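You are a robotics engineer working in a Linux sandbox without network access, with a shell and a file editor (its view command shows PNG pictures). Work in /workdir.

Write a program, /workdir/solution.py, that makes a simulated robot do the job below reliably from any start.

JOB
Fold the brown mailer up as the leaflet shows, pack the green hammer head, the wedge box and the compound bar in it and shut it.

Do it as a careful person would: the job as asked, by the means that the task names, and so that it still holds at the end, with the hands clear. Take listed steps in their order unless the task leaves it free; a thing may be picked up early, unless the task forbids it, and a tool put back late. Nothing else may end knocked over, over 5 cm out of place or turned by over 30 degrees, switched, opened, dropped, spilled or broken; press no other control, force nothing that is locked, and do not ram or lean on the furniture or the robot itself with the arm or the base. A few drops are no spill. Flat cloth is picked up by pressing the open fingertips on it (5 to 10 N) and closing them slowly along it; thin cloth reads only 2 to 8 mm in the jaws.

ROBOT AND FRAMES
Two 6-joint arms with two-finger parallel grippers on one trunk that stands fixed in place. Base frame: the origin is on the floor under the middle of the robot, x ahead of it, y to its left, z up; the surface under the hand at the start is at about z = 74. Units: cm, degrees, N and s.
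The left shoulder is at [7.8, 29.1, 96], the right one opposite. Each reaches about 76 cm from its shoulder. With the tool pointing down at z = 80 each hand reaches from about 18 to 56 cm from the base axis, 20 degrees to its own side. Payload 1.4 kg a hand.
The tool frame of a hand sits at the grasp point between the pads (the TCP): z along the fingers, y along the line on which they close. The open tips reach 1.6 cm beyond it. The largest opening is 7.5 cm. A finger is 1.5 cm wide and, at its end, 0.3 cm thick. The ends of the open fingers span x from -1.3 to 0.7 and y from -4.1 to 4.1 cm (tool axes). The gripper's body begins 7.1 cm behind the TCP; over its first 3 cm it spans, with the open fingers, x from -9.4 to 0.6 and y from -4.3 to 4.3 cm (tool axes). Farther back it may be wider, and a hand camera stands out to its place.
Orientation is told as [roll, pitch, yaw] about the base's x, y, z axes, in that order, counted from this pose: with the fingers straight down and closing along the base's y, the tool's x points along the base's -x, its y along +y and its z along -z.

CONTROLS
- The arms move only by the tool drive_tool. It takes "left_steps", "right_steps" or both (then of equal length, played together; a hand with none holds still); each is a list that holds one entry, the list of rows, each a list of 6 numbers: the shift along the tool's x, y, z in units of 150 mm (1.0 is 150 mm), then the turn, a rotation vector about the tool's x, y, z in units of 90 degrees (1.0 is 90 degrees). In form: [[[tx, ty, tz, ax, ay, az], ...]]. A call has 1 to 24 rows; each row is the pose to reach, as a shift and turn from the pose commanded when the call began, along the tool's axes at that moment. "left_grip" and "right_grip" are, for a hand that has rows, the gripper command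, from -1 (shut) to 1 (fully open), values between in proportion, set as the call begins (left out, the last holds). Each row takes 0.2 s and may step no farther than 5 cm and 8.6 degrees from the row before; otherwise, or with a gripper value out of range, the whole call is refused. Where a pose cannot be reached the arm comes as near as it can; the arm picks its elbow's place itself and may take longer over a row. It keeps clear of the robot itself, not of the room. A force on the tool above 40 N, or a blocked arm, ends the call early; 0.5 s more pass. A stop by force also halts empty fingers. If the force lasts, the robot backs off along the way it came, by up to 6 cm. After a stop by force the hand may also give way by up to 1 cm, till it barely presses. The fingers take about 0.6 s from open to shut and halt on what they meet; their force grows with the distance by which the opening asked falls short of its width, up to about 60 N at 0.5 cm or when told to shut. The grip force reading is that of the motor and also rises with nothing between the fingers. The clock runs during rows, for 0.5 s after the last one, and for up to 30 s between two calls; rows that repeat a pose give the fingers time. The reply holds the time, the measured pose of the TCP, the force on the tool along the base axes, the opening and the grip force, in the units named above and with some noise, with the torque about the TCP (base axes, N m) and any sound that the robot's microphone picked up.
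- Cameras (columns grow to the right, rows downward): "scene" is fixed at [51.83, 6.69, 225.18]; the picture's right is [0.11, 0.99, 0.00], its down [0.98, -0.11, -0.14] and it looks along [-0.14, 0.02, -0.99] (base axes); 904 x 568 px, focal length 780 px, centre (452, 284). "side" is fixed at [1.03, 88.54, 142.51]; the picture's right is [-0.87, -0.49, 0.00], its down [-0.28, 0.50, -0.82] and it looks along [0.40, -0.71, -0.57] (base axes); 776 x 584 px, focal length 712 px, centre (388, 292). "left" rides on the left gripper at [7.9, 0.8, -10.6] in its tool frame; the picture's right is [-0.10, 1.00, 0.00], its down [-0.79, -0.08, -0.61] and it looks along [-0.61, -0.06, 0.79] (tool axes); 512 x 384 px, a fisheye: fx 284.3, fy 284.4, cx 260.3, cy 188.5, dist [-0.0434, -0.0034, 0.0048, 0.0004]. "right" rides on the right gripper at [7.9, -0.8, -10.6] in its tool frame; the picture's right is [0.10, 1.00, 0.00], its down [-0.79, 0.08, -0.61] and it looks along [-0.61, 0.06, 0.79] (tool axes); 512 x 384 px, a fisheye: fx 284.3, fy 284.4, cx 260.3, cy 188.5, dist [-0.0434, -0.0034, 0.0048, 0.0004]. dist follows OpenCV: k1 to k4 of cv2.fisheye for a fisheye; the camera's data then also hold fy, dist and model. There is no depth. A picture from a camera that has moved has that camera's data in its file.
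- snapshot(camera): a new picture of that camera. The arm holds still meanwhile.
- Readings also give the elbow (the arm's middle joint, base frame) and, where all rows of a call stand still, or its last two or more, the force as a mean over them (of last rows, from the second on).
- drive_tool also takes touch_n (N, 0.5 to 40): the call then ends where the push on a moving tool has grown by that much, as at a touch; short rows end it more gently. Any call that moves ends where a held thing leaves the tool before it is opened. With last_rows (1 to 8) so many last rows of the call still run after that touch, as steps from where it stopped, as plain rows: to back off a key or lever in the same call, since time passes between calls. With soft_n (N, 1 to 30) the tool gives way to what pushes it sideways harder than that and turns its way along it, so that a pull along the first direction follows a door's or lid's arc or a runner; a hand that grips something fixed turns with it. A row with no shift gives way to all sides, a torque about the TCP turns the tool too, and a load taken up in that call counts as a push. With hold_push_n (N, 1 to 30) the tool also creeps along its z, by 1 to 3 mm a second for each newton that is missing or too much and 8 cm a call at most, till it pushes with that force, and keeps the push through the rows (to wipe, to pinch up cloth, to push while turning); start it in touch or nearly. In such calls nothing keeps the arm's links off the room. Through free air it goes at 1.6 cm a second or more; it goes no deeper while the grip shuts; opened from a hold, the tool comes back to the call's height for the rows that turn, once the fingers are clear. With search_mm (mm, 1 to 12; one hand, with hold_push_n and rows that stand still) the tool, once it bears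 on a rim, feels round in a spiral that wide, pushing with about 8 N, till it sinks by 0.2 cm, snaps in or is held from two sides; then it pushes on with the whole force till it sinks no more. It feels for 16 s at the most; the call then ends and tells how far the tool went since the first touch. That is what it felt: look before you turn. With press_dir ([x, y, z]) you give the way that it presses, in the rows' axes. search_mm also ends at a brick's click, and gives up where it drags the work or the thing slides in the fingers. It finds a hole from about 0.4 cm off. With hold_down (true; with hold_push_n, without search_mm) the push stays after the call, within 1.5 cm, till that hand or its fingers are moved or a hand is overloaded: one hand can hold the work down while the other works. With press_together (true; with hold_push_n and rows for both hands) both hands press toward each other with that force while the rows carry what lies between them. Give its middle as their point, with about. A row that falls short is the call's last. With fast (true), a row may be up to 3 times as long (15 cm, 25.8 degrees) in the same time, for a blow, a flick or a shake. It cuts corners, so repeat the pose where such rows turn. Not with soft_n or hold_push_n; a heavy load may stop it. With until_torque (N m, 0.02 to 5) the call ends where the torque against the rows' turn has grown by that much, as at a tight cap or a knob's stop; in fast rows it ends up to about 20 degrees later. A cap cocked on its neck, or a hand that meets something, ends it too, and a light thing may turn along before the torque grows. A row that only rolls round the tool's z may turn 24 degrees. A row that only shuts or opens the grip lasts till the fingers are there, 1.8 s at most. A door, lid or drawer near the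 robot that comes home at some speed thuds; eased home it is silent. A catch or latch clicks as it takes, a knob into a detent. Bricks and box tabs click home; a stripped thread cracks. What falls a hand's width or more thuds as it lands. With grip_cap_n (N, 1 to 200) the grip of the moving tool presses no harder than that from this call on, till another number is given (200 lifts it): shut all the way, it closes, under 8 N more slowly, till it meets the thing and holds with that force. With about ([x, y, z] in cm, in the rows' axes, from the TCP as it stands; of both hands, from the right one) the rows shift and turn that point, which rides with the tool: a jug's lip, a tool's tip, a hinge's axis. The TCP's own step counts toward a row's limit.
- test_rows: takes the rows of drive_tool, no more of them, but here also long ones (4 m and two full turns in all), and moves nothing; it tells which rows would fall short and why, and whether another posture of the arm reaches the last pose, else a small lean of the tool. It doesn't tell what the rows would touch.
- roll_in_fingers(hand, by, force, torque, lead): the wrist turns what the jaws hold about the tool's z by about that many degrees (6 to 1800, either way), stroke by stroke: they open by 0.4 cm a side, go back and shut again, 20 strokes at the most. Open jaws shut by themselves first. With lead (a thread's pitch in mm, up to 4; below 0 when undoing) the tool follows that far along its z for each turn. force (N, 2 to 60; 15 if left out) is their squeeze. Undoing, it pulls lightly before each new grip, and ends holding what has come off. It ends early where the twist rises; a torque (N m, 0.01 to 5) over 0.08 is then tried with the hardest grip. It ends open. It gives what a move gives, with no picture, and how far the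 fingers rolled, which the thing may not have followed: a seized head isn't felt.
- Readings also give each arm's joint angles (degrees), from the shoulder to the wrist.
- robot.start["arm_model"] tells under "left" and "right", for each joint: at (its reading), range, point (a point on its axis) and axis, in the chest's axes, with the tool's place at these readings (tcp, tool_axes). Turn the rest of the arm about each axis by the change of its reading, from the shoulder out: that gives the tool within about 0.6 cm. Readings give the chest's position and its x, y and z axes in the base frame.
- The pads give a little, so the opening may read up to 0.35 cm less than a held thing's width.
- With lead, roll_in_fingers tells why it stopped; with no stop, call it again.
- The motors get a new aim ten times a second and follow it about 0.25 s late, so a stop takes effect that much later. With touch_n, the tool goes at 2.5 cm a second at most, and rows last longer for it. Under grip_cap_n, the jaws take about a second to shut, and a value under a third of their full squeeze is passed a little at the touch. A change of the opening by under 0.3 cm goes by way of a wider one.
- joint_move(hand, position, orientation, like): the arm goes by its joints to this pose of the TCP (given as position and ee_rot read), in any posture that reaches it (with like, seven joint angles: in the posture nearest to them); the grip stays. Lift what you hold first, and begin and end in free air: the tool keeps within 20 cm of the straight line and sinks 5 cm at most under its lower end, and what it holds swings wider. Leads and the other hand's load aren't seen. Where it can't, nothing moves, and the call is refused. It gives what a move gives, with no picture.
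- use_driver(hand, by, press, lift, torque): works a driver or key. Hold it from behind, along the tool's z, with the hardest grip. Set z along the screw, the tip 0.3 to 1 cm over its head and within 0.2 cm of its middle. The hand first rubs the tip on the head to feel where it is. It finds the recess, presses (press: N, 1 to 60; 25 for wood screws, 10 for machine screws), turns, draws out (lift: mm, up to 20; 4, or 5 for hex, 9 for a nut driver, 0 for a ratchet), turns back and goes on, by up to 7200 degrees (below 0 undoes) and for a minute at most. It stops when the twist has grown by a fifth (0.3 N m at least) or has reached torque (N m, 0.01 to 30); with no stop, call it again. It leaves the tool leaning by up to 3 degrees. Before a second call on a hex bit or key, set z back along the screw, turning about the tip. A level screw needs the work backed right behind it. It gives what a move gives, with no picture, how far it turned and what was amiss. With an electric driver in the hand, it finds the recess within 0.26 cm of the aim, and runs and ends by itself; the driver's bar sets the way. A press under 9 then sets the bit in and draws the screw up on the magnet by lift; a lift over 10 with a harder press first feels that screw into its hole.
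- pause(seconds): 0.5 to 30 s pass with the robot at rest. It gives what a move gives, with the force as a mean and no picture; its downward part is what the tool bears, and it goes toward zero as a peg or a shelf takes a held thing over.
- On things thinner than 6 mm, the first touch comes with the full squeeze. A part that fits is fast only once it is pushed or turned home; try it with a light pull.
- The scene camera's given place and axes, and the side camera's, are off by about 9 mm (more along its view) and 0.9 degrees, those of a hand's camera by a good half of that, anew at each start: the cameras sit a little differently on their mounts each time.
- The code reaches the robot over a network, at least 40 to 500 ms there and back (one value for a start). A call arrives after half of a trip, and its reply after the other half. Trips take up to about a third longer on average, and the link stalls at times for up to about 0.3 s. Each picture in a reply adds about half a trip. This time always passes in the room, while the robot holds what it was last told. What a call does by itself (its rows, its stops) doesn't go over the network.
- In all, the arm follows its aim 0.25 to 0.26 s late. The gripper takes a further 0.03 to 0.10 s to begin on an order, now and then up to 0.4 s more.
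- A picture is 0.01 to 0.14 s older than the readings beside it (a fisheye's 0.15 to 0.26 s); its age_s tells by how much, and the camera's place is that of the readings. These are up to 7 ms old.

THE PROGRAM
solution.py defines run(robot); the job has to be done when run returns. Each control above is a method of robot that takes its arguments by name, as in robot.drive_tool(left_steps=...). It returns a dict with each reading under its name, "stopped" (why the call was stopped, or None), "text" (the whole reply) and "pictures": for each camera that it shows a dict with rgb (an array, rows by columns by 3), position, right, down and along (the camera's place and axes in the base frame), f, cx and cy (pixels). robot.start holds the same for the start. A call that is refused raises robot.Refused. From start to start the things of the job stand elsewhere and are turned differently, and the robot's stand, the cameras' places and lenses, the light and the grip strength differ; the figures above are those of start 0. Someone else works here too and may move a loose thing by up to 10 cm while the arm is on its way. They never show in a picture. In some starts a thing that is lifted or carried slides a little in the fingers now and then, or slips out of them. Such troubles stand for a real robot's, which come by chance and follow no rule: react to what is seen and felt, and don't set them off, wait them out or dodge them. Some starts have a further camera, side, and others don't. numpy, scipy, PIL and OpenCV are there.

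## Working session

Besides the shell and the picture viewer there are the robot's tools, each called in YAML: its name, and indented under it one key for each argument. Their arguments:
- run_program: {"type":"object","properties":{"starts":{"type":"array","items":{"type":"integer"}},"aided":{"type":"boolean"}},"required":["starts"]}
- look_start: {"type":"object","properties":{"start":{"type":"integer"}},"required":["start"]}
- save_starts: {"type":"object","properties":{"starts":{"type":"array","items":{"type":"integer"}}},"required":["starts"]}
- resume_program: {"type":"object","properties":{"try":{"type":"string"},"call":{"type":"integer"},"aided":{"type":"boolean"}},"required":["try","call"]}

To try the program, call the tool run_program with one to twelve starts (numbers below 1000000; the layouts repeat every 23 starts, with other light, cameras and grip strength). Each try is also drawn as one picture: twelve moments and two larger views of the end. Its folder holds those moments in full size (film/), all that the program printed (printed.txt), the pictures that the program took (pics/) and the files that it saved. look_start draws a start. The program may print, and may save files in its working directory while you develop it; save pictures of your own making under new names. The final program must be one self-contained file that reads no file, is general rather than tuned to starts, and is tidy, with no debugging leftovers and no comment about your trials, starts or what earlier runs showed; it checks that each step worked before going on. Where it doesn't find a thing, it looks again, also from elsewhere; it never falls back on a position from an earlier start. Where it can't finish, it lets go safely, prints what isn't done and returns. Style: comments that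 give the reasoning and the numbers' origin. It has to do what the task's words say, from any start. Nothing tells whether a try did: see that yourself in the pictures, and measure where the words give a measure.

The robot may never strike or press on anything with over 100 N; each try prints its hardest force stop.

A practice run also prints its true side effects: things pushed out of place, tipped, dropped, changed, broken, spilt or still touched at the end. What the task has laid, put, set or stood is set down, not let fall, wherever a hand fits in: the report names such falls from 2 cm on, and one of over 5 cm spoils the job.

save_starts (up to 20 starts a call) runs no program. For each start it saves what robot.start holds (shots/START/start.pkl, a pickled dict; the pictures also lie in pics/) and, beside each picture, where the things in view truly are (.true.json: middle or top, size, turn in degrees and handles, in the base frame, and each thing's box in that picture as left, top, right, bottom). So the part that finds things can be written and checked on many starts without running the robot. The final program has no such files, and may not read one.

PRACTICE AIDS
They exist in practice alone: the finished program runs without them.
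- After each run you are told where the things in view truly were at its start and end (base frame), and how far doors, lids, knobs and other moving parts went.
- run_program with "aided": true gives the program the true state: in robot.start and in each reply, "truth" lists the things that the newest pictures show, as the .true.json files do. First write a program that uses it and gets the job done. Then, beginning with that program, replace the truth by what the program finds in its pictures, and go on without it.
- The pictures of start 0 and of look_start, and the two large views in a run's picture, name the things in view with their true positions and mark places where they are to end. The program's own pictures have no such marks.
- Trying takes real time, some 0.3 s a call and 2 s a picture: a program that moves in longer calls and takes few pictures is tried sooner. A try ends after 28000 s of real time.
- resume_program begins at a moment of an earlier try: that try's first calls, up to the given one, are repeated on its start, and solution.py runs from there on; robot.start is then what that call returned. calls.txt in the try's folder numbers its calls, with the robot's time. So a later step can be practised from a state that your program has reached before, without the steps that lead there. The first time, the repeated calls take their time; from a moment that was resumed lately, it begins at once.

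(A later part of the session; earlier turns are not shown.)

```bash
cd /workdir; cat new/g_layout.py; sed -n 1,190p new/h_fold.py
```

```text
def green_paint(warm, green, bright):
    return (green > 0.28) & (warm < 0.7)


def yellow_print(warm, green, bright):
    pieces, count = ndimage.label(warm > 0.22)
    share = np.bincount(pieces[warm > 1.1], minlength=count + 1) / (np.bincount(pieces.ravel()) + 1)
    return np.maximum(warm > 1.1, 0.7 * (share[pieces] > 0.1))


def white_wrapper(warm, green, bright):
    return (abs(warm - 0.28) < 0.2) & (bright > 0.05)


Thing = namedtuple("Thing", "length width height foot slot tint")
THINGS = {"green hammer head": Thing(7.2, 2.2, 2, 0.6, -4.9, green_paint),
          "wedge box": Thing(6, 4, 1.8, 0, -0.3, yellow_print),
          "compound bar": Thing(7.5, 3.2, 1.8, 1.2, 4.7, white_wrapper)}
Grasp = namedtuple("Grasp", "hand spot twist pitch roll")
SPOTS = [vec(s * u, v, CARD) for s in (1, -1) for u, v in ((21, 0), (14, 0), (12.5, 9.5), (12.5, -9.5), (3, -10), (5, 0), (3, 12), (3, 20), (11, 20), (4, 27))]


def bearing(h, spot):
    return heading(spot - FOOT[h])


def clasp(grasp, up=0, back=0, step=2.5, width=5):
    h, spot, twist, pitch, roll = grasp
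    R = turn(UP, bearing(h, spot) + twist - 90) @ turn(V, roll) @ grip(0, pitch)
    return Way(spot + (up + 0.4 + width / 2 * abs(sin(roll))) * UP - back * R[:, 2], R, step=step)


def poke(h, spot):
    lean = np.clip((norm((spot - FOOT[h])[:2]) - 40) * 1.6, 0, 56)
    return turn(UP, bearing(h, spot) - 90) @ grip(0, lean, -90 + SIGN[h] * np.interp(spot[0], [24, 34], [-45, 0]))


class Arranger(Eyes):
    def survey(self):
        views = [sighting.view for sighting in self.sightings]
        cells, seen, warmth = grid(XS, YS), 0, 0
        for view in views:
            pixels = view.project(cells)
            weight = sample(view.clear, pixels) * ((view.place[2] - TABLE) / norm(cells - view.place, axis=2)) ** 2
            warm = sample(view.warm, pixels)
            around = (weight > 0.05) & (warm < 0.2) & (norm(cells - (48, 0, TABLE), axis=2) < 35)
            seen, warmth = seen + weight, warmth + weight * (warm - np.median(warm[around]))
        bare = ndimage.binary_opening(warmth < 0.1 * seen - 0.001, np.ones((4, 4)))
        under = (cells - self.centre) @ turn(UP, self.box["yaw"])
        covered = ndimage.binary_dilation(panel_at(under[..., 0], under[..., 1]) < 255, iterations=2)
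        patches = ndimage.label(bare | covered)[0]
        bare &= patches == np.bincount(patches[bare]).argmax()
        table = cv2.fillConvexPoly(np.uint8(bare), cv2.convexHull(cv2.findNonZero(np.uint8(bare))), 1) > 0
        self.edge = XS[table[:, abs(YS) < 20].all(1)].min()
        self.brink = cells[ndimage.binary_dilation(table) & ~table]
        taken = ndimage.binary_opening(~bare & ~covered & (seen > 0.05) & (XS[:, None] > self.edge + 12), np.ones((9, 9))) & table
        self.obstacles, self.free = cells[taken], np.float32(table & ~ndimage.binary_dilation(taken, iterations=3))
        self.things = {}
        for name in THINGS:
            self.seek(name, views)

    def clearance(self, points):
        return cdist(points[:, :2], self.obstacles[:, :2]).min(initial=99)

    def seek(self, name, views=()):
        views = list(views)
        for h, x, y in [(None, 0, 0), *((h, x, y * SIGN[h]) for x, y in ((34, 42), (50, 28), (34, 8)) for h in SIGN)]:
            if h:
                self.jump(h, Way(vec(x, y, 97), mirrored(h, grip(0, x / 2 - 12))))
                views = self.shoot(h)
                self.park(h)
            elif not views:
                self.park(*SIGN)
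                views = self.shoot(*self.fixed, *SIGN)
            score, x, y, yaw = search_thing(views, THINGS[name], np.arange(10, 80, 0.4), np.arange(-68, 68, 0.4), self.free)
            self.note("seek", name, h, score, x, y, yaw)
            if score > 0.4:
                self.things[name] = vec(x, y, TABLE), yaw
                return
        raise Trouble(f"the {name} is nowhere to be seen")

    def best_grasp(self, spot, yaw, pitches):
        best, top = None, -np.inf
        for h, end, pitch, roll in product(SIGN, (0, 180), pitches, (0, -6, 6, -12, 12)):
            grasp = Grasp(h, spot, wrap(yaw + end - bearing(h, spot)), pitch, roll)
            room = min(leeway(h, *way[:2]) for way in (clasp(grasp), clasp(grasp, 4), clasp(grasp, back=9)))
            worth = min(room, 4) - abs(roll) / 4 - abs(pitch - 22) / 30 - abs(grasp.twist) / 100 + SIGN[h] * spot[1] / 2
            if room > 1.2 and worth > top and self.clearance(hand_balls(*clasp(grasp)[:2], 7)) > 2:
                best, top = grasp, worth
        return best

    def holds(self, h, name):
        return -0.6 < self.opening(h) - THINGS[name].width < 0.45

    def rake(self, name):
        spot, yaw = self.things[name]
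        h = "left" if spot[1] > 0 else "right"
        pull, along = unit(vec(36, 30 * SIGN[h], TABLE) - spot), turn(UP, yaw) @ U
        top, R = spot + 1.5 * np.sign(along @ pull) * along + THINGS[name].height * UP, poke(h, spot)
        require(leeway(h, top, R) > 0.5 and self.clearance(hand_balls(top, R, 0)) > 1.5, f"no hand reaches the {name}")
        self.park(OTHER[h])
        self.jump(h, Way(top + 4 * UP - 3 * R[:, 2], R))
        self.move({h: []}, width=0, rest=2)
        wrench = np.r_[3 * pull - 6 * UP, ZERO]
        self.move({h: [Way(top + UP, R), Way(top, R, step=0.5), Way(top, R, wrench), Way(top + 11 * pull, R, wrench, 1.2),
                       Way(top + 11 * pull, R), Way(top + 11 * pull + 7 * UP, R)]})
        self.seek(name)

    def pick(self, name, pitches):
        thing, span = THINGS[name], np.arange(-15, 15, 0.25)
        for _ in range(5):
            spot, yaw = self.things[name]
            grasp = self.best_grasp(spot, yaw, pitches)
            if not grasp:
                self.rake(name)
                continue
            h = grasp.hand
            self.park(OTHER[h])
            self.jump(h, clasp(grasp, back=9))
            self.move({h: []}, width=7.5, rest=1)
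            score, x, y, turned = search_thing(self.shoot(h), thing, spot[0] + span, spot[1] + span, self.free)
            self.note("close", name, score, x, y, turned)
            if score < 0.5:
                self.seek(name)
                continue
            self.things[name] = vec(x, y, TABLE), turned
            change = wrap(2 * (turned - yaw)) / 2
            if norm((x, y) - spot[:2]) < 1.5 and abs(change) < 12:
                grasp = grasp._replace(spot=vec(x, y, TABLE), twist=grasp.twist + change)
                self.move({h: [clasp(grasp, 2.8)]}, width=thing.width + 2.6)
                self.move({h: [clasp(grasp, step=0.6)]})
                self.move({h: [clasp(grasp, width=2)]}, width=0, rest=4, grip_cap_n=40)
                self.note("got", self.opening(h))
                require(self.holds(h, name), f"the fingers closed to {self.opening(h)} cm on the {name}")
                return grasp
        raise Trouble(f"the {name} is not where it was seen")

    def put(self, h, name, way):
        self.move({h: [way._replace(step=0.6)]})
        kept = self.holds(h, name)
        self.move({h: []}, width=THINGS[name].width + 1.2, rest=2, grip_cap_n=200)
        self.move({h: [Way(way.place + 9 * UP, way.axes)]})
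        require(kept, f"the {name} left the fingers")

    def aside(self, spot, yaw):
        return abs(spot[1]) > 35 and norm(spot[:2] - (40, -3)) > 36.5 and (grasp := self.best_grasp(spot, yaw, [25])) and not grasp.roll

    def set_aside(self, name):
        def worth(goal):
            spot = goal.spot
            crowd = min(norm(spot - other) for key, (other, _) in self.things.items() if key != name)
            room = vec(cdist([spot], self.brink).min() - 8, crowd - 11, self.clearance(spot[None]) - 9, cdist([spot], card).min() - 7)
            return -np.minimum(room, 0) ** 2 @ (8, 3, 3, 2) - abs(abs(spot[1]) - 46) - abs(spot[0] - 40) / 3 - abs(goal.twist) / 20

        if self.aside(*self.things[name]):
            return
        grasp, card = self.pick(name, (-25, -10, 5, 15, 25, 33, 40)), posed(self.box)
        h = grasp.hand
        spots = grid(np.arange(28.0, 62, 2), SIGN[h] * np.arange(36, 54, 1.5)).reshape(-1, 3)
        goals = [Grasp(h, spot, twist, grasp.pitch, 0) for spot in spots for twist in (0, -40, 40, -75, 75)]
        for goal in [*sorted(goals, key=worth, reverse=True), grasp]:
            course = [clasp(Grasp(h, *(a + (b - a) * t for a, b in zip(grasp[1:], goal[1:]))), 3.3) for t in np.linspace(0, 1, 7)]
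            if min(leeway(h, *way[:2]) for way in [*course, clasp(goal), clasp(goal, 9)]) > 1:
                if self.aside(goal.spot, bearing(h, goal.spot) + goal.twist):
                    break
        self.move({h: course})
        self.things[name] = goal.spot, bearing(h, goal.spot) + goal.twist
        self.put(h, name, clasp(goal))

    def station(self, x, y, yaw, slack=1):
        def worth(pose):
            return min(self.clearance(posed({**self.box, **dict(zip(POSE, pose))})), 3) - 0.3 * (x - pose[0]) - 0.1 * (y - pose[1])

        return max((vec(x - nearer, y - aside, yaw) for nearer in range(slack + 1) for aside in range(9)), key=worth)

    def course(self, first, last, step=10):
        count = int(max(abs(last[2] - first[2]) / step, norm((last - first)[:2]) * 3 / step)) + 2
        return np.linspace(first, last, count)

    def stroke(self, goal):
        def ways(h, spot, poses):
            places = [vec(x, y, TABLE) + turn(UP, yaw) @ spot for x, y, yaw in poses]
            return [Way(place, poke(h, place), step=1.5) for place in places]

        now = vec(*(self.box[k] for k in POSE))
        for share in vec(1, 0.6, 0.3) / np.ceil(abs(goal[2] - now[2]) / 60 + 1e-6):
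            poses = self.course(now, now + share * (goal - now))
            usable = {h: [(spot, [posture(h, *path[k][:2], 0) for k in (0, len(path) // 2, -1)]) for spot in SPOTS
                          for path in [ways(h, spot, poses)]
                          if all(way.place[0] > self.edge + 3 and leeway(h, way.place + off, way.axes) > 1.5 for way in path for off in (1.5 * U, 6 * UP))]
                      for h in SIGN}
            pairs = [(min(4, *map(gap, a, b), self.clearance(np.vstack(a + b)[::5]) - 2), norm(p - q), p, q) for (p, a), (q, b) in product(*usable.values())]
            pairs = [pair for pair in pairs if pair[0] > 2 and pair[1] > 14]
            if pairs:
                break
        else:
            raise Trouble("the hands cannot reach the mailer to slide it")
        paths = {h: ways(h, spot, poses) for h, spot in zip(SIGN, max(pairs, key=lambda pair: pair[0] + pair[1] / 15)[2:])}
        self.park(*SIGN)
        for h, path in paths.items():
            self.jump(h, Way(path[0].place + 6 * UP, path[0].axes))
        self.move({h: [Way(path[0].place + UP, path[0].axes), path[0]._replace(step=0.4), path[0]._replace(wrench=np.r_[-4 * UP, ZERO])]
                   for h, path in paths.items()}, width=0)
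        self.move({h: [way._replace(wrench=np.r_[2.5 * unit(pull) - 5 * UP, ZERO]) for way, pull in zip(path, np.gradient([way.place for way in path], axis=0))]
                   for h, path in paths.items()})
        self.move({h: [path[-1], Way(path[-1].place + 6 * UP, path[-1].axes)] for h, path in paths.items()})
        self.find_blank()
        self.note("stroke", poses[-1])

    def lies_at(self, pose, near=1.6, skew=5):
        return norm(self.centre[:2] - pose[:2]) < near and abs(wrap(self.box["yaw"] - pose[2])) < skew

    def lay_out(self, goal):
        def worth(stops):
            poses = np.vstack([self.course(a, b) for a, b in zip([now, *stops], stops)])
            swept = np.vstack([EDGE_POINT[::6] @ turn(UP, yaw).T + (x, y, TABLE) for x, y, yaw in poses[1:]])
            room = min(self.clearance(swept), 4) + 0.3 * cdist(swept, [spot for spot, _ in self.things.values()]).min(initial=5)
            return room - 0.4 * len(stops) - (abs(np.diff(poses, axis=0)) @ (0.02, 0.02, 0.01)).sum()

        now, routes = vec(*(self.box[k] for k in POSE)), []
        for by in (goal[2] - now[2]) % 360 - vec(0, 360):
            end = vec(*goal[:2], now[2] + by)
            routes.append([end])
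            for x, y in product(max(34, self.edge + 13) + vec(0, 4), (-4, -9)):
                routes += [[vec(x, y, now[2]), end], [vec(x, y, now[2]), vec(x, y, end[2]), end]]
        route = max(routes, key=worth)
        self.note("route", route, worth(route))
        for stop in route:
            for _ in range(8):
                self.box["yaw"] = now[2] = now[2] + wrap(self.box["yaw"] - now[2])
                if self.lies_at(stop):
                    break
                self.stroke(stop)
            else:
                raise Trouble("the mailer does not follow the fingertips")


BESIDE = (22, 0, 14), grip(45)


def locked(side, rim=82, liner=98):
    return {side + " wall": 90, side + " rim": rim, side + " liner": liner, side + " front ear": 90, side + " back ear": 90}


class Hands(Arranger):
    held = None
    sprung = 75
    upright = 91

    def frame(self, h):
        return turn(UP, self.box["yaw"]) * [-SIGN[h], 1, 1]

    def way(self, h, place, axes, force=ZERO, step=2.5, finger=0):
        B = self.frame(h)
        arm, force = B @ axes[:, 1] * finger, B @ force
        return Way(self.centre + B @ place - arm, B @ axes * [1, -SIGN[h], 1], np.r_[force, np.cross(arm, force)], step)

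    def go(self, h, *ways, **options):
        self.move({h: [self.way(h, *w) for w in ways]}, **options)

    def fly(self, h, *way):
        self.jump(h, self.way(h, *way))

    def lag(self, h):
        return self.frame(h).T @ (self.aim[h].place - self.tip(h)[0])

    def insist(self, h, most, within=0.2, tries=3):
        for _ in range(tries):
            if norm(self.lag(h)) < within:
                break
            force = self.load(h)
            force *= min(1, most / norm(force))
            self.move({h: [self.aim[h]._replace(wrench=np.r_[force, self.aim[h].wrench[3:]])]})
        return norm(self.lag(h))

    def trace(self, h, *ways, most=5, extra=ZERO, **options):
        for way in ways:
            way = self.way(h, *way)
            self.move({h: [way._replace(wrench=way.wrench + np.r_[extra, ZERO])]}, **options)
            self.follow()
            extra = 0.3 * extra + 0.7 * (self.load(h) - way.wrench[:3])
            extra *= min(1, most / norm(extra))
        return extra

    def hold(self, h, u, v, axes, force=18, height=0.3):
        p = vec(u, v, height)
        self.go(h, (p + 1.5 * UP, axes), (p + 0.8 * UP, axes), width=0)
        p = p + self.lag(h) * [1, 1, 0]
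        self.go(h, (p, axes, ZERO, 0.4), (p, axes, -2 * UP), (p, axes, -force * UP))

    def lift(self, h, by=8):
        p, R = self.aim[h][:2]
        self.move({h: [Way(p, R), Way(p + by * UP, R)]})

    def pinch(self, h, angle, force=0, moment=0, r=2.5):
        place = np.interp(r, [2.5, 12], [5, 7]), -6.15 - r * cos(angle), 0.14 + r * sin(angle)
        way = self.way(h, place, grip(28, min(90 - angle, 22), 0), -force * UP)
        return way._replace(wrench=way.wrench + np.r_[ZERO, self.frame("right") @ (-moment * U)])

    def take_front(self, h):
        if self.pincher == h:
            return
        if self.pincher:
            self.let_go()
            self.see()
        angle = self.box["front"]
        self.expect({"front": 86})
        self.jump(h, self.pinch(h, 82, r=12))
        self.move({h: [self.pinch(h, angle, r=8.5)]}, width=7, rest=1, grip_cap_n=200)
        self.move({h: [self.pinch(h, angle)]})
        self.go(h, width=0, rest=1)
        self.move({h: [self.pinch(h, 86, 2, 6)]})
        require(0.08 < self.opening(h) < 0.7, "the fingers missed the front wall")
        self.pincher, self.sprung = h, max(angle, 74)

    def let_go(self, angle=87):
        if h := self.pincher:
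            self.follow()
            self.pincher = self.held = None
            self.expect({"front": self.sprung})
            self.move({h: [self.pinch(h, angle)]})
            self.move({h: [self.pinch(h, angle)] * 2 + [self.pinch(h, 87, r=12)]}, width=4.5)

    def bring(self, h, *pose):
        goal = self.station(*pose)
        if not self.lies_at(goal, 1.8, 3):
            skew = wrap(self.box["yaw"] + 90)
            carrier = h if SIGN[h] * skew < 10 else OTHER[h]
            self.take_front(carrier)
            self.box.update(zip(POSE, goal))
            self.held = None
            self.move({carrier: [self.pinch(carrier, 85)]})
            self.insist(carrier, 4, 0.7, 2)
        self.take_front(h)

    def anchor(self, h, *pose):
        self.bring(h, *pose)
        self.move({h: [self.pinch(h, 87, 13, 6)]})
        self.see()
        p, R = self.tip(h)
        self.held = turn(UP, -self.box["yaw"]) @ (self.centre - p), self.box["yaw"] - heading(R[:, 1])

    def follow(self):
        if self.held:
            (offset, twist), (p, R) = self.held, self.tip(self.pincher)
            yaw = wrap(heading(R[:, 1]) + twist)
            self.box.update(zip(POSE, [*(p + turn(UP, yaw) @ offset)[:2], yaw]))


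class Walls(Hands):
    def nip(self, h):
        def at(angle, force=0, share=1.05, z=0, step=2.5, shove=0):
            R = turn(U, 2.2 - angle) @ grip(camera=0)
            inner = np.sign(R[1, 1]) * width
            return vec(4, -5.75, CARD + z) + shift - R[:, 1] * inner * (1 - share), R, vec(0, shove, -force), step, inner * (share - 0.5)

        width, shift, lifted = 7.5, ZERO, 0
        self.fly(h, *at(0, z=6))
        for squeeze in (20, 20, 26, 16):
            self.go(h, at(0, z=1.5), at(0, z=0.8), width=width, grip_cap_n=200)
            shift = self.lag(h) * [1, 1, 0]
            self.go(h, at(0, step=0.4), at(0, 18, 0.77))
            self.go(h, *[at(0, 18, share) for share in (0.8, 0.82, 0.85, 0.9)], width=5.2, grip_cap_n=squeeze)
            width = self.opening(h)
            self.go(h, *[at(angle, 18, shove=angle / 10) for angle in (4, 12, 20, 28, 35)])
            lifted += self.opening(h) > 5.7
            self.note("nip", width, h)
            width = 7.5
            self.go(h, at(35, 18), at(21, 12, 1), at(8, 6, 1), at(8), at(4, z=1.5), width=width, grip_cap_n=200)
            if lifted == 2:
                break
        self.lift(h, 4)

    def raise_front(self):
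        def at(angle, force, push, bite=2):
            edge = vec(4, -6.15 - 6.7 * cos(angle), 6.7 * sin(angle))
            return edge + bite * vec(0, sin(lean), -cos(lean)), R, force * vec(0, cos(push), sin(push)), 1, 3

        h, holder = "right", grip(35, 0, 0)
        if self.box["front"] < 14:
            self.lay_out(self.front_station())
            self.expect({"front": 16})
            self.nip(h)
            self.see()
        for lean in (22, 18, 14, 10):
            R = grip(28, lean, 0)
            way = self.way(h, (4, -14, 0.6), R, finger=3)
            if trunk_gap(arm_balls(h, joints_for(h, *self.between(h, way, way, 0)), 6)) > 1.6:
                break
        self.note("lean", lean)
        self.expect({"front": 52})
        self.fly(h, (4, -14, 6), R, ZERO, 2.5, 3)
        self.fly("left", (4, 1.5, 6), holder)
        self.hold("left", 4, 1.5, holder)
        self.go(h, ((4, -14, 1.5), R, ZERO, 2, 3), ((4, -14, 0.6), R, ZERO, 0.5, 3), width=6)
        self.insist(h, 2, 0.25, 2)
        self.go(h, ((4, -11.9, 0.5), R, self.aim[h].wrench[2] * UP + 2 * V, 0.7, 3))
        self.note("down", h)
        brace = self.aim["left"]._replace(wrench=self.aim["left"].wrench + np.r_[self.frame(h) @ (-4 * V), ZERO])
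        self.move({h: [self.way(h, *at(*x)) for x in ((22, 5, 30), (30, 6, 35), (40, 6, 33))], "left": [brace]})
        self.note("hooked", h)
        self.trace(h, at(52, 6, 27), at(66, 6.5, 18), at(80, 7, 10), at(92, 7.5, -3), most=3.5)
        self.note("up", h)
        self.go(h, at(80, 4, 10), at(60, 1, 20), at(35, 0, 0, 1))
        self.lift("left", 9)
        self.park("left")
        self.lift(h, 5)
        self.park(h)

    def front_station(self):
        return self.station(max(40, self.edge + 15), -4, -86, 2)

    def crease_front(self):
        h = "left"
        self.bring(h, 36, -3, -84)
        self.move({h: [self.pinch(h, angle, 6, 38) for angle in stages(90, 143, 7)]})
        self.note("over", h)
        self.move({h: [self.pinch(h, 110, 3, 15), self.pinch(h, 85)]})
        self.let_go()
        self.park(h)

    def tilt(self, h, angle):
        way, B = self.pinch(h, 85), self.frame(h)
        R, pivot = B @ turn(V, angle) @ B.T, self.centre + B @ (24.5 * U)
        self.move({h: [way, Way(pivot + R @ (way.place - pivot), R @ way.axes)]})
```

```bash
cd /workdir; sed -n 191,420p new/h_fold.py
```

```text
    def behind(self, angle, r=20.2, share=1, out=0):
        R = grip(*blend(angle, {10: (58, 0, -90, 5), 50: (58, 0, -90, -5), 90: (58, 0, -85, -18), 112: (38, -25, -45, -8), 130: (15, -22, -28, 0), 155: (10, -8, -25, 0)}))
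        along, normal = vec(0, cos(angle), sin(angle)), vec(0, -sin(angle), cos(angle))
        gap = np.interp(angle, [0, 15, 90, 150], [-0.4, 1.2, 0.5, 0.2])
        place = vec(np.interp(angle, [20, 80, 120], [6.5, 5.5, 4]) + out, 6.15, 0.14) + r * along - gap * normal
        return place, R, share * np.interp(angle, [133, 160], [38, 66]) / r * normal, 1.8

    def raise_back(self):
        at, steep = self.behind, grip(12, 12, 0)
        place, R = at(0)[:2]
        self.bring("left", 37, -3, -110)
        self.see()
        self.fly("right", place + (8, 0, 8), R)
        self.tilt("left", 7)
        self.go("right", (place + (6, 0, 1.2), R), (place + (5, 0, 0), R, ZERO, 0.6), width=0)
        self.note("before", "right")
        self.go("right", (place + self.lag("right")[2] * UP, R, ZERO, 1))
        self.note("under", "right")
        self.let_go()
        self.expect({"back": 3})
        self.see("right")
        self.expect({"back": 30})
        self.fly("left", (1, -0.5, 12), steep)
        self.go("left", width=0, rest=1)
        self.hold("left", 1, 0.5, steep)
        self.go("right", at(8, share=0.5), *[at(angle) for angle in stages(8, 82, 10)])
        self.note("up", "right")
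        self.go("right", at(70, share=0.6), at(58, share=0.3), at(42, share=0), at(42, share=0, out=12))
        self.lift("left", 9)
        self.park(*SIGN)

    def crease_back(self):
        at, flat, angle = self.behind, grip(34, 5, -150), self.box["back"]
        if not self.lies_at((37, -4, -111), 4.5, 8):
            self.bring("left", 37, -3, -110)
            self.let_go()
            self.see()
        self.expect({"back": 79})
        self.fly("left", (16, -0.5, 10), flat)
        self.hold("left", 15, -0.5, flat, 20)
        holding = self.aim["left"]
        self.fly("right", *at(angle - 6, share=0, out=12))
        self.go("right", at(angle - 6, share=0), at(max(angle, 70), share=0.6), at(85), at(100), at(112, 17), at(120, 13), width=0)
        self.move({"left": [holding._replace(wrench=holding.wrench + np.r_[self.frame("left") @ (4 * V), ZERO])]})
        self.trace("right", at(122, 10), at(118, 8, 0.8), at(114, 6.5, 0.7), at(112, 5.3, 0.6), at(112, 5.3, 0.6))
        self.trace("right", *[at(a, 5.3) for a in stages(112, 158, 10)], at(158, 5.3))
        self.note("over", "right")
        self.move({"left": [holding], "right": [self.way("right", *at(*x)) for x in ((145, 5.3, 0.6), (128, 5.3, 0.5), (112, 5.3, 0.3), (100, 5.5, 0.1), (80, 6, 0), (80, 6, 0, 14))]})
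        self.park("right")
        self.lift("left", 9)
        self.park("left")

    def ear(self, h, end, to=147):
        def at(angle, force=2):
            along, normal = vec(cos(angle), -end * sin(angle), 0), vec(-sin(angle), -end * cos(angle), 0)
            leans = {-40: (38, -4, -90), 0: (42, -12, -90), 35: (42, -3, -115), 70: (30, 16, -148), 130: (26, 26, -163)} if end > 0 else {-10: (25, 18, -150), 55: (33, 18, -148), 125: (35, 4, -157)}
            z = blend(angle, {-15: 1.3, 50: 1.9, 147: 1.6}) if end > 0 else 2.8
            return vec(10, 6.15 * end, z) + 4.3 * along - 0.55 * normal, grip(*blend(angle, leans)), force * normal, 1.5

        first = at(-50 if end > 0 else -35, 0)
        self.fly(h, first[0] + (9, -2, 6), first[1])
        self.go(h, (first[0] + (6, 0, 2), first[1]), first, at(-35, 0), at(-15, 0), width=0)
        self.trace(h, *[at(a) for a in stages(0, to, 15)], at(to), most=4)
        self.note("ear", h)
        self.go(h, at(to - 22, 1), at(to - 47, 0), ((15, 0, 6), at(55)[1]), ((20, 0, 9), at(55)[1]))
        self.follow()

    def fold_ears(self, h):
        self.anchor(OTHER[h], 40, -SIGN[h] / 2, -90)
        for end, name in ((1, h + " back ear"), (-1, h + " front ear")):
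            if self.box[name] < 62:
                self.expect({name: 78})
                self.ear(h, end)
        self.park(h)

    def on_side(self, wall, roll=0, width=6.8, share=1):
        def along(angle):
            return vec(cos(angle), 0, sin(angle))

        total = wall + roll
        top = min(90, max(roll / 2, 1.5 * roll - 60))
        gap, r = blend(total, {0: (0, 3.7), 20: (0.45, 3.7), 90: (0.45, 3.7), 180: (0.2, 3.6), 215: (0.2, 3.8), 240: (0.2, 4.9), 270: (0.2, 5.4)})
        place = vec(10.32, -1, 0.14) + 6.7 * along(wall) + 0.68 * along(wall + top) + r * along(total) - gap * along(total + 90)
        side, pitch, force, push = blend(total, {0: (58, 8, 2.5, 90), 25: (58, 16, 2.5, 115), 50: (51, 25, 2.5, 140), 90: (40, 25, 2.5, 180), 105: (37, 25, 5.5, 200),
                                                 145: (28, 25, 6, 238), 180: (20, 25, 6, 255), 225: (8, 25, 7.5, 272), 250: (0, 25, 6, 270), 270: (0, 25, 0, 270)})
        return place, grip(side) @ turn(V, -pitch), share * force * along(push), 1.3, width / 2

    def raise_side(self, h, wall, roll):
        at, holder = self.on_side, OTHER[h]
        if wall < 15:
            R, anchored = at(0)[1], self.aim[holder]
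            self.fly(h, (27, -1, 7), R)
            self.tilt(holder, 4.5)
            self.go(h, ((27, -1, 2.2), R), ((26, -1, 1.1), R, ZERO, 0.5), ((22.5, -1, 1.1), R, ZERO, 1), width=0)
            self.note("under", h)
            self.move({holder: [Way(*anchored[:2]), anchored]})
            self.follow()
            self.go(h, *[at(angle, width=0) for angle in stages(0, 45, 9)])
            wall, roll = 50, 0
        else:
            place, R, *rest = at(wall, roll, share=0)
            place = place + 1.5 * vec(sin(wall + roll), 0, -cos(wall + roll))
            self.go(h, width=6.8, rest=1, grip_cap_n=200)
            self.fly(h, place - 9 * R[:, 2], R, *rest)
            self.go(h, (place, R, *rest))
        self.go(h, *[at(angle, roll) for angle in stages(min(wall, 85), 90, 10)], width=6.8)
        self.note("up", h)
        self.trace(h, *[at(90, angle) for angle in stages(roll, 55, 14)])
        self.note("half", h)

    def catch_side(self, h, wall):
        def at(angle, side, force=2, width=7.5):
            place = vec(10.32, -1, 0.14) + turn(V, -angle) @ (np.interp(side, [20, 40], [4.8, 5.5]), 0, -0.3)
            return place, grip(side) @ turn(V, -25), force * turn(V, -angle) @ UP, 1.3, -width / 2

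        place, R, *rest = at(wall - 14, 57, 0)
        self.go(h, width=7.5, rest=1, grip_cap_n=200)
        self.fly(h, place - 9 * R[:, 2], R, *rest)
        self.go(h, (place, R, *rest), *[at(angle, np.interp(angle, [60, 90], [57, 42])) for angle in stages(wall - 5, 90, 10)])
        self.note("up", h)
        self.go(h, at(90, 45, 2, 4.8), width=4.8)
        self.trace(h, at(90, 35, 2, 4.8), at(90, 25, 2, 4.8), most=3)
        self.note("caught", h)

    def behind_lid(self, angle, force=0, out=0, step=2.5):
        return vec(7.5 + out, 6.65 + 11 * cos(angle), 11 * sin(angle)), grip(58), -force * V, step

    def prop(self, h):
        at = self.behind_lid
        self.expect({"back": 89})
        self.fly(h, *BESIDE)
        self.go(h, at(64, out=12), at(62), at(72), at(self.upright, 1, step=0.7), width=0)
        self.note("propped", h)

    def unprop(self, h):
        self.go(h, self.behind_lid(76, step=0.7), self.behind_lid(70, out=12), BESIDE)

    def straighten(self, h):
        holder = OTHER[h]
        if self.fast.get(holder + " liner"):
            return
        self.sprung = 82
        self.let_go(89)
        self.note("free", h)
        self.prop(holder)
        self.unprop(holder)
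        self.note("unpropped", h)
        self.see(h)
        self.take_front(holder)
        self.move({holder: [self.pinch(holder, 89, 10, 10)]})
        self.note("retaken", h)

    def crease_rim(self, h):
        def at(force, lean=10):
            return (8.6, -1, 7.1), grip(lean) @ turn(V, -25), vec(-2.5, 0, -force), 1, -1.25

        def level(width):
            place, _, *rest = self.on_side(90, 80, width, 0.7)
            return place, at(0, 3)[1], *rest

        self.go(h, self.on_side(90, 60, 2.5), width=2.5)
        self.note("two", h)
        self.go(h, at(9, 18))
        self.note("crease 9", h)
        self.go(h, at(14))
        self.note("crease 14", h)
        self.go(h, at(18))
        self.note("crease 18", h)
        self.go(h, level(2.5))
        self.note("back", h)
        self.go(h, level(6), self.on_side(90, 95, 6), width=6)
        self.note("level", h)

    def roll_in(self, h, first):
        at = self.on_side
        self.trace(h, *[at(90, angle, 4.8) for angle in stages(first, 128, 11)], width=4.8)
        self.note("128", h)
        self.trace(h, at(90, 143, 4), at(90, 150, 4), width=4)
        self.note("down", h)

    def latch(self, h):
        def drag(*efforts):
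            for squeeze, force in efforts:
                if self.clicks < 2:
                    self.move({h: [Way(place - 0.2 * UP, R, np.r_[-force * UP, ZERO])]}, width=0, grip_cap_n=squeeze)
                    self.note("pressed", force, h)
            self.move({h: [Way(place, R)]})

        at = self.on_side
        self.expect(locked(h))
        self.go(h, at(90, 160, 2.8), at(90, 170, 1.8), at(90, 180, 1), width=0, grip_cap_n=200, rest=3)
        self.note("shut", h)
        place, R = self.aim[h][:2]
        if 0.6 < self.opening(h) < 1.4:
            drag((10, 8), (10, 14))
            if self.clicks < 2:
                self.straighten(h)
                drag((14, 14), (14, 21), (20, 28))
        self.move({h: [Way(place, R), Way(place, R), Way(place + 9 * UP, R)]}, width=6, grip_cap_n=200)

    def press_rim(self, h):
        def at(height, force=0, step=2.5):
            return (8.4, -0.5, height), grip(64, 0, 0, 8), -force * UP, step

        self.fly(h, *at(12))
        self.go(h, at(8.5), at(7.3, step=0.4), width=0, grip_cap_n=200)
        self.note("on rim", h)
        for force in (8, 14, 20, 26):
            if self.clicks < 2:
                self.go(h, at(7.3, force))
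                self.note("rim", force, h)
        self.go(h, at(7.3), at(12))

    def lock_side(self, h):
        self.anchor(OTHER[h], 38, -SIGN[h] / 2, -90)
        wall, roll = self.box[h + " wall"], self.box[h + " rim"] + self.box[h + " liner"]
        if wall > 75 and roll > 155:
            self.press_rim(h)
        else:
            if roll < 50:
                self.expect(locked(h, 42, 10))
                self.raise_side(h, wall, roll)
                self.straighten(h)
                self.crease_rim(h)
                self.roll_in(h, 95)
            else:
                self.expect(locked(h, 45, 110))
                self.catch_side(h, wall)
                self.roll_in(h, 110)
```

```bash
cd /workdir; sed -n 421,680p new/h_fold.py; python3 mk.py Folder "d.job()"; cp -r new new_074
```

```text
                self.straighten(h)
            self.latch(h)
        self.sprung = 86
        self.park(h)
        if self.clicks > 1:
            self.fast.update(locked(h))


class Lid(Walls):
    def on_lid(self, lid, u, s, out=0):
        return vec(u, 6.15, 6.85) + turn(U, lid) @ (0, out, s)

    def lean(self):
        return self.box["lid"] + 1.55 * (self.box["back"] - 90)

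    def swing_wing(self, h, to=105):
        def at(angle, moment=0, out=0):
            R = grip(42, 0, 0, angle)
            way = self.way(h, self.on_lid(0, 9.2, 7.6) + turn(UP, -angle) @ (3.4 * U) - out * R[:, 2], R)
            return way._replace(wrench=np.r_[ZERO, SIGN[h] * moment * UP])

        self.jump(h, at(0, out=7))
        self.move({h: [at(0, out=6), at(0)]}, width=7.5, grip_cap_n=200)
        self.go(h, width=0, rest=2)
        self.move({h: [at(a, 22) for a in stages(0, to, 8)]})
        self.note("swung", h)
        self.move({h: [at(to - 20, 12), at(58)]})
        self.move({h: [at(58)] * 2 + [at(58, out=7)]}, width=5)
        self.note("let", h)

    def squeeze_wing(self, h):
        R = grip(66, 0, 0, 8)
        rest = self.box["lid"] + 2 * (self.box["back"] - 90)

        def at(angle, width=6.8, share=1):
            force, lean = blend(angle, {50: (0, 0), 75: (2, 1), 100: (4.5, -1), 130: (4.5, -3)})
            along, normal = vec(cos(angle), -sin(angle), 0), vec(-sin(angle), -cos(angle), 0)
            push = force * share * vec(normal[0], min(normal[1], 0), 0)
            return self.on_lid(rest + lean, 9.2, 6.8) + 4.4 * along - 0.3 * normal + width / 2 * turn(UP, -8) @ V, R, push, 1.5

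        self.fly(h, at(50)[0] + (6, 0, 1), R)
        self.go(h, at(50), at(70), width=6.8, grip_cap_n=200)
        self.trace(h, at(85), at(100), most=3)
        self.note("w100", h)
        self.trace(h, at(113, 6), at(125, 6), width=6, most=3)
        self.trace(h, at(130, 4), width=4, most=3)
        self.note("w125", h)
        self.go(h, (self.on_lid(rest - 2, 6.4, 6.8, -0.6), R, -2 * U, 1), width=1, rest=3)
        self.note("w165", h)
        place = at(100, 6.5)[0]
        self.go(h, at(130, 5, 0), (place, R), (place + (8, 0, 2), R), width=6.5)
        self.note("winged", h)

    def fold_wing(self, h):
        self.anchor(OTHER[h], 38, 0, -90)
        if self.lean() < -4:
            self.prop(h)
            self.unprop(h)
        if self.box[h + " wing"] < 35:
            self.expect({h + " wing": 55})
            self.swing_wing(h)
            self.see()
            require(self.box[h + " wing"] > 35, "the wing slipped out of the fingers")
        self.expect({h + " wing": 91})
        self.squeeze_wing(h)
        self.park(h)

    def bend_flap(self, h, to=70):
        def at(angle, moment=0, out=0):
            R = grip(55, angle, 0)
            way = self.way(h, self.on_lid(-3 - angle / 14, 4, 12) + turn(U, angle) @ (3 * UP) - out * R[:, 2], R)
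            return way._replace(wrench=np.r_[self.frame(h) @ (moment / 10 * V), self.frame("right") @ (moment * U)])

        self.anchor(OTHER[h], 38, 0, -90)
        self.expect({"flap": 38})
        self.jump(h, at(0, out=9))
        self.move({h: [at(0, out=8), at(0)]}, width=7.5)
        self.go(h, width=0, rest=2)
        self.move({h: [at(a, 32) for a in stages(0, to, 8)]})
        self.note("flap", h)
        self.move({h: [at(to - 20, 16), at(to / 2)]})
        self.move({h: [at(to / 2)] * 2 + [at(to / 2, out=9)]}, width=5)
        self.park(h)
        self.let_go()
        self.park(*SIGN)

    def backstop(self, force=0, out=0):
        return vec(3 + 4 * out, 7 + min(out, 1.5), 5 + out), grip(58, 0, -90, -4), -force * V

    def straddled(self, h):
        (p, R), B = self.tip(h), self.frame(h)
        tips = [B.T @ (p + s * self.opening(h) / 2 * R[:, 1] - self.centre) - self.on_lid(0, 0, 0) for s in (1, -1)]
        front, back = sorted(tips, key=lambda tip: tip[1])
        lid = wrap(heading(back[1:]) - 90)
        flap = turn(U, -lid) @ front - 12 * UP
        return lid, wrap(heading(flap[1:]) - 90)

    def tuck(self, h):
        def at(lid, flap, width=7.2):
            lid = max(lid, min(open_lid, 52))
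            r = np.interp(flap, [70, 105], [4.8, 4.2])
            R, moment = turn(U, lid + flap), np.clip(0.52 * (flap - open_flap), 0, 21.5)
            excess = moment * (r + 12 * cos(flap)) / r - np.clip(1.05 * (lid - open_lid), 0, 42)
            reach = r * sin(flap) - 0.45 * cos(flap) + 0.35
            lean = max(0, lid - np.degrees(np.arccos(min(1, reach / width))))
            if flap < 100:
                force = R @ vec(0, -moment / r, -excess / (12 * sin(flap)))
            else:
                force = -moment / r * R @ V + excess / 8 * turn(U, lid) @ V
            axes = grip(np.interp(lid + flap, [50, 130], [50, 25]), lean, 0)
            return self.on_lid(lid, 0, 12) + R @ (0, 0.45, r), axes, force, 1.2, -width / 2 * np.sign(axes[1, 1])

        open_lid, open_flap = self.lean(), self.box["flap"]
        self.expect({"lid": 37, "flap": 62})
        place, *rest = at(open_lid, open_flap)
        self.fly(h, place + (2, -1, 3.5 + 3 * (open_lid > 20)), *rest)
        self.go(h, width=7.2, rest=2)
        bent = [open_flap + share * (92 - open_flap) for share in (0, 0.07, 0.22, 0.44, 0.72, 1)]
        self.go(h, at(open_lid, bent[0]), at(open_lid / 2 + 8, bent[1]), at(15, bent[2]))
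        extra = self.trace(h, at(21, bent[3]), at(22, bent[4]), at(22, bent[5]), at(22, 97), most=4)
        self.note("s1", self.frame(h).T @ extra, h)
        extra = self.trace(h, at(23, 102, 5.5), width=5.5, most=4, extra=extra)
        self.note("s1", self.frame(h).T @ extra, h)
        for push, width, lids in ((1, 5.5, (30, 38)), (2.5, 6, (44, 51, 56, 62, 66))):
            self.go(OTHER[h], self.backstop(push))
            for lid in lids:
                extra = self.trace(h, at(lid, 108, width), width=width, most=6, extra=extra)
                felt, flap = self.straddled(h)
                extra = extra + self.frame(h) @ (0.1 * (108 - flap) * V)
                self.note("s2", lid, felt, flap, self.frame(h).T @ extra, h)
                require(lid < 51 or felt > 32 and flap < 116, "a wing does not go in")
                require(lid != 51 or flap > 99, "the flap does not bend far enough")

    def shut(self):
        def press(lid, lean, force, width=7.5, out=0.3):
            axes = grip(22, lean, 0)
            return self.on_lid(lid, 0, 6.6, out), axes, -force * UP, 0.5, width / 2 * np.sign(axes[1, 1])

        h, lid = "right", self.lean()
        self.fly("left", *BESIDE)
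        self.go("left", self.backstop(out=4), self.backstop(out=1), width=0)
        if lid > 58 and self.box["flap"] > 80:
            place, *rest = press(lid, 0, 0)
            self.fly(h, place + 7 * UP, *rest)
            self.go("left", self.backstop())
            self.go(h, (place + UP, rest[0], ZERO, 2, rest[-1]), (place, *rest), width=7.5)
        else:
            self.tuck(h)
            for force in (8, 10, 12):
                self.move({h: [self.way(h, *press(72, 6, force, 6))], "left": [self.way("left", *self.backstop())]})
                if self.straddled(h)[0] > 64:
                    break
        self.note("s4", h)
        self.expect({"back": 91, "lid": 91, "flap": 88})
        self.go(h, press(77, -4, 9), press(83, -12, 10), press(90, -12, 11), width=7.5, rest=2)
        self.note("s5", h)
        self.lift(h, 5)
        self.go("left", self.backstop(out=4))


class Folder(Lid):
    def pack(self, name):
        self.set_aside(name)
        grasp, R = self.pick(name, [25]), grip(0, 25)
        h = grasp.hand
        u = -SIGN[h] * THINGS[name].slot
        spot = self.centre + self.frame(h) @ (21, -1.5, 0)
        beside = Grasp(h, spot, wrap(self.box["yaw"] + 90 - bearing(h, spot)), 25, 0)
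        self.move({h: [clasp(Grasp(h, *(a + (b - a) * t for a, b in zip(grasp[1:], beside[1:]))), 3.3) for t in np.linspace(0, 1, 7)]})
        self.go(h, ((17, -1.5, 9), R), ((u, -1.5, 9), R), ((u, 0, 7.5), R), ((u, 0.2, 2.5), R))
        self.note("over", h)
        self.put(h, name, self.way(h, (u, 0.2, 0.6), R))
        self.go(h, ((u, -4, 12), R), ((u, -4.5, 16), grip(0, 12)))
        span = np.arange(-13, 13, 0.25)
        score, x, y, yaw = search_thing(self.shoot(h), THINGS[name], self.box["x"] + span, self.box["y"] + span, self.free)
        self.note("inside", name, score, x, y, yaw)
        self.go(h, ((22, -4.5, 16), R))
        require(score > 0.3, f"the {name} is not seen in the mailer")
        self.things[name] = vec(x, y, TABLE), yaw

    def packed(self, name):
        return (abs((self.things[name][0] - self.centre) @ self.frame("right")) < (9.5, 6, 1)).all()

    def retreat(self):
        self.expect({"front": self.sprung} if self.pincher else {})
        self.pincher = self.held = None
        for h in SIGN:
            p, R = self.tip(h)
            for away in (6 * UP - 8 * R[:, 2], -5 * R[:, 2], 4 * UP)[:3 * (p[2] < 93)]:
                with suppress(Trouble):
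                    self.move({h: [Way(p, R)]})
                    self.move({h: [Way(p, R), Way(p, R), Way(p + away, R)]}, width=min(7.5, self.opening(h) + 2.5), grip_cap_n=200)
                    break
        self.park(*SIGN)

    def attempt(self, action, *arguments):
        action(*arguments)

    def achieve(self, goal, done, action, *arguments):
        self.goal = goal
        for tries in range(5):
            if done(tries):
                return
            try:
                self.attempt(action, *arguments)
            except Trouble as trouble:
                print(f"Trouble with the step '{goal}': {trouble}.")
                self.retreat()
                for name in THINGS.keys() & arguments:
                    self.seek(name)
            if "front" in self.fast:
                self.find_blank()
            else:
                self.see()
        require(done(5), "five tries did not do it")

    def bend(self, least, panels, action, *arguments):
        self.achieve("fold the " + " and the ".join(panels), lambda tries: min(self.box[name] for name in panels) > least - tries, action, *arguments)

    def job(self):
        self.calibrate(LEANS)
        self.survey()
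        for name in THINGS:
            self.achieve(f"clear the {name} away", lambda tries: self.aside(*self.things[name]), self.set_aside, name)
        self.achieve("slide the mailer to where both hands reach it", lambda tries: self.lies_at(self.front_station()), self.lay_out, tuple(self.front_station()))
        self.calibrate(LEANS[1::2])
        self.fold()

    def fold(self):
        self.bend(30, ["front"], self.raise_front)
        self.bend(62, ["front"], self.crease_front)
        self.bend(18, ["back"], self.raise_back)
        self.bend(65, ["back"], self.crease_back)
        for h in SIGN:
            self.bend(62, [h + " back ear", h + " front ear"], self.fold_ears, h)
        for h in ("right", "left"):
            self.clicks = 0
            self.achieve(f"lock the {h} side", lambda tries: self.fast.get(h + " liner"), self.lock_side, h)
        if self.pincher and self.box["left wing"] < 20:
            self.let_go()
            self.see()
        for name in THINGS:
            self.achieve(f"pack the {name}", lambda tries: self.packed(name), self.pack, name)
        self.achieve("shut the lid", lambda tries: self.box["back"] + self.box["lid"] > 176 and self.box["flap"] > 75, self.close)

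    def close(self):
        if self.box["lid"] < 22:
            for h in SIGN:
                self.bend(88.5, [h + " wing"], self.fold_wing, h)
            self.bend(29, ["flap"], self.bend_flap, "right")
        if self.pincher:
            self.let_go()
            self.see()
        self.goal = "shut the lid"
        self.attempt(self.shut)
```

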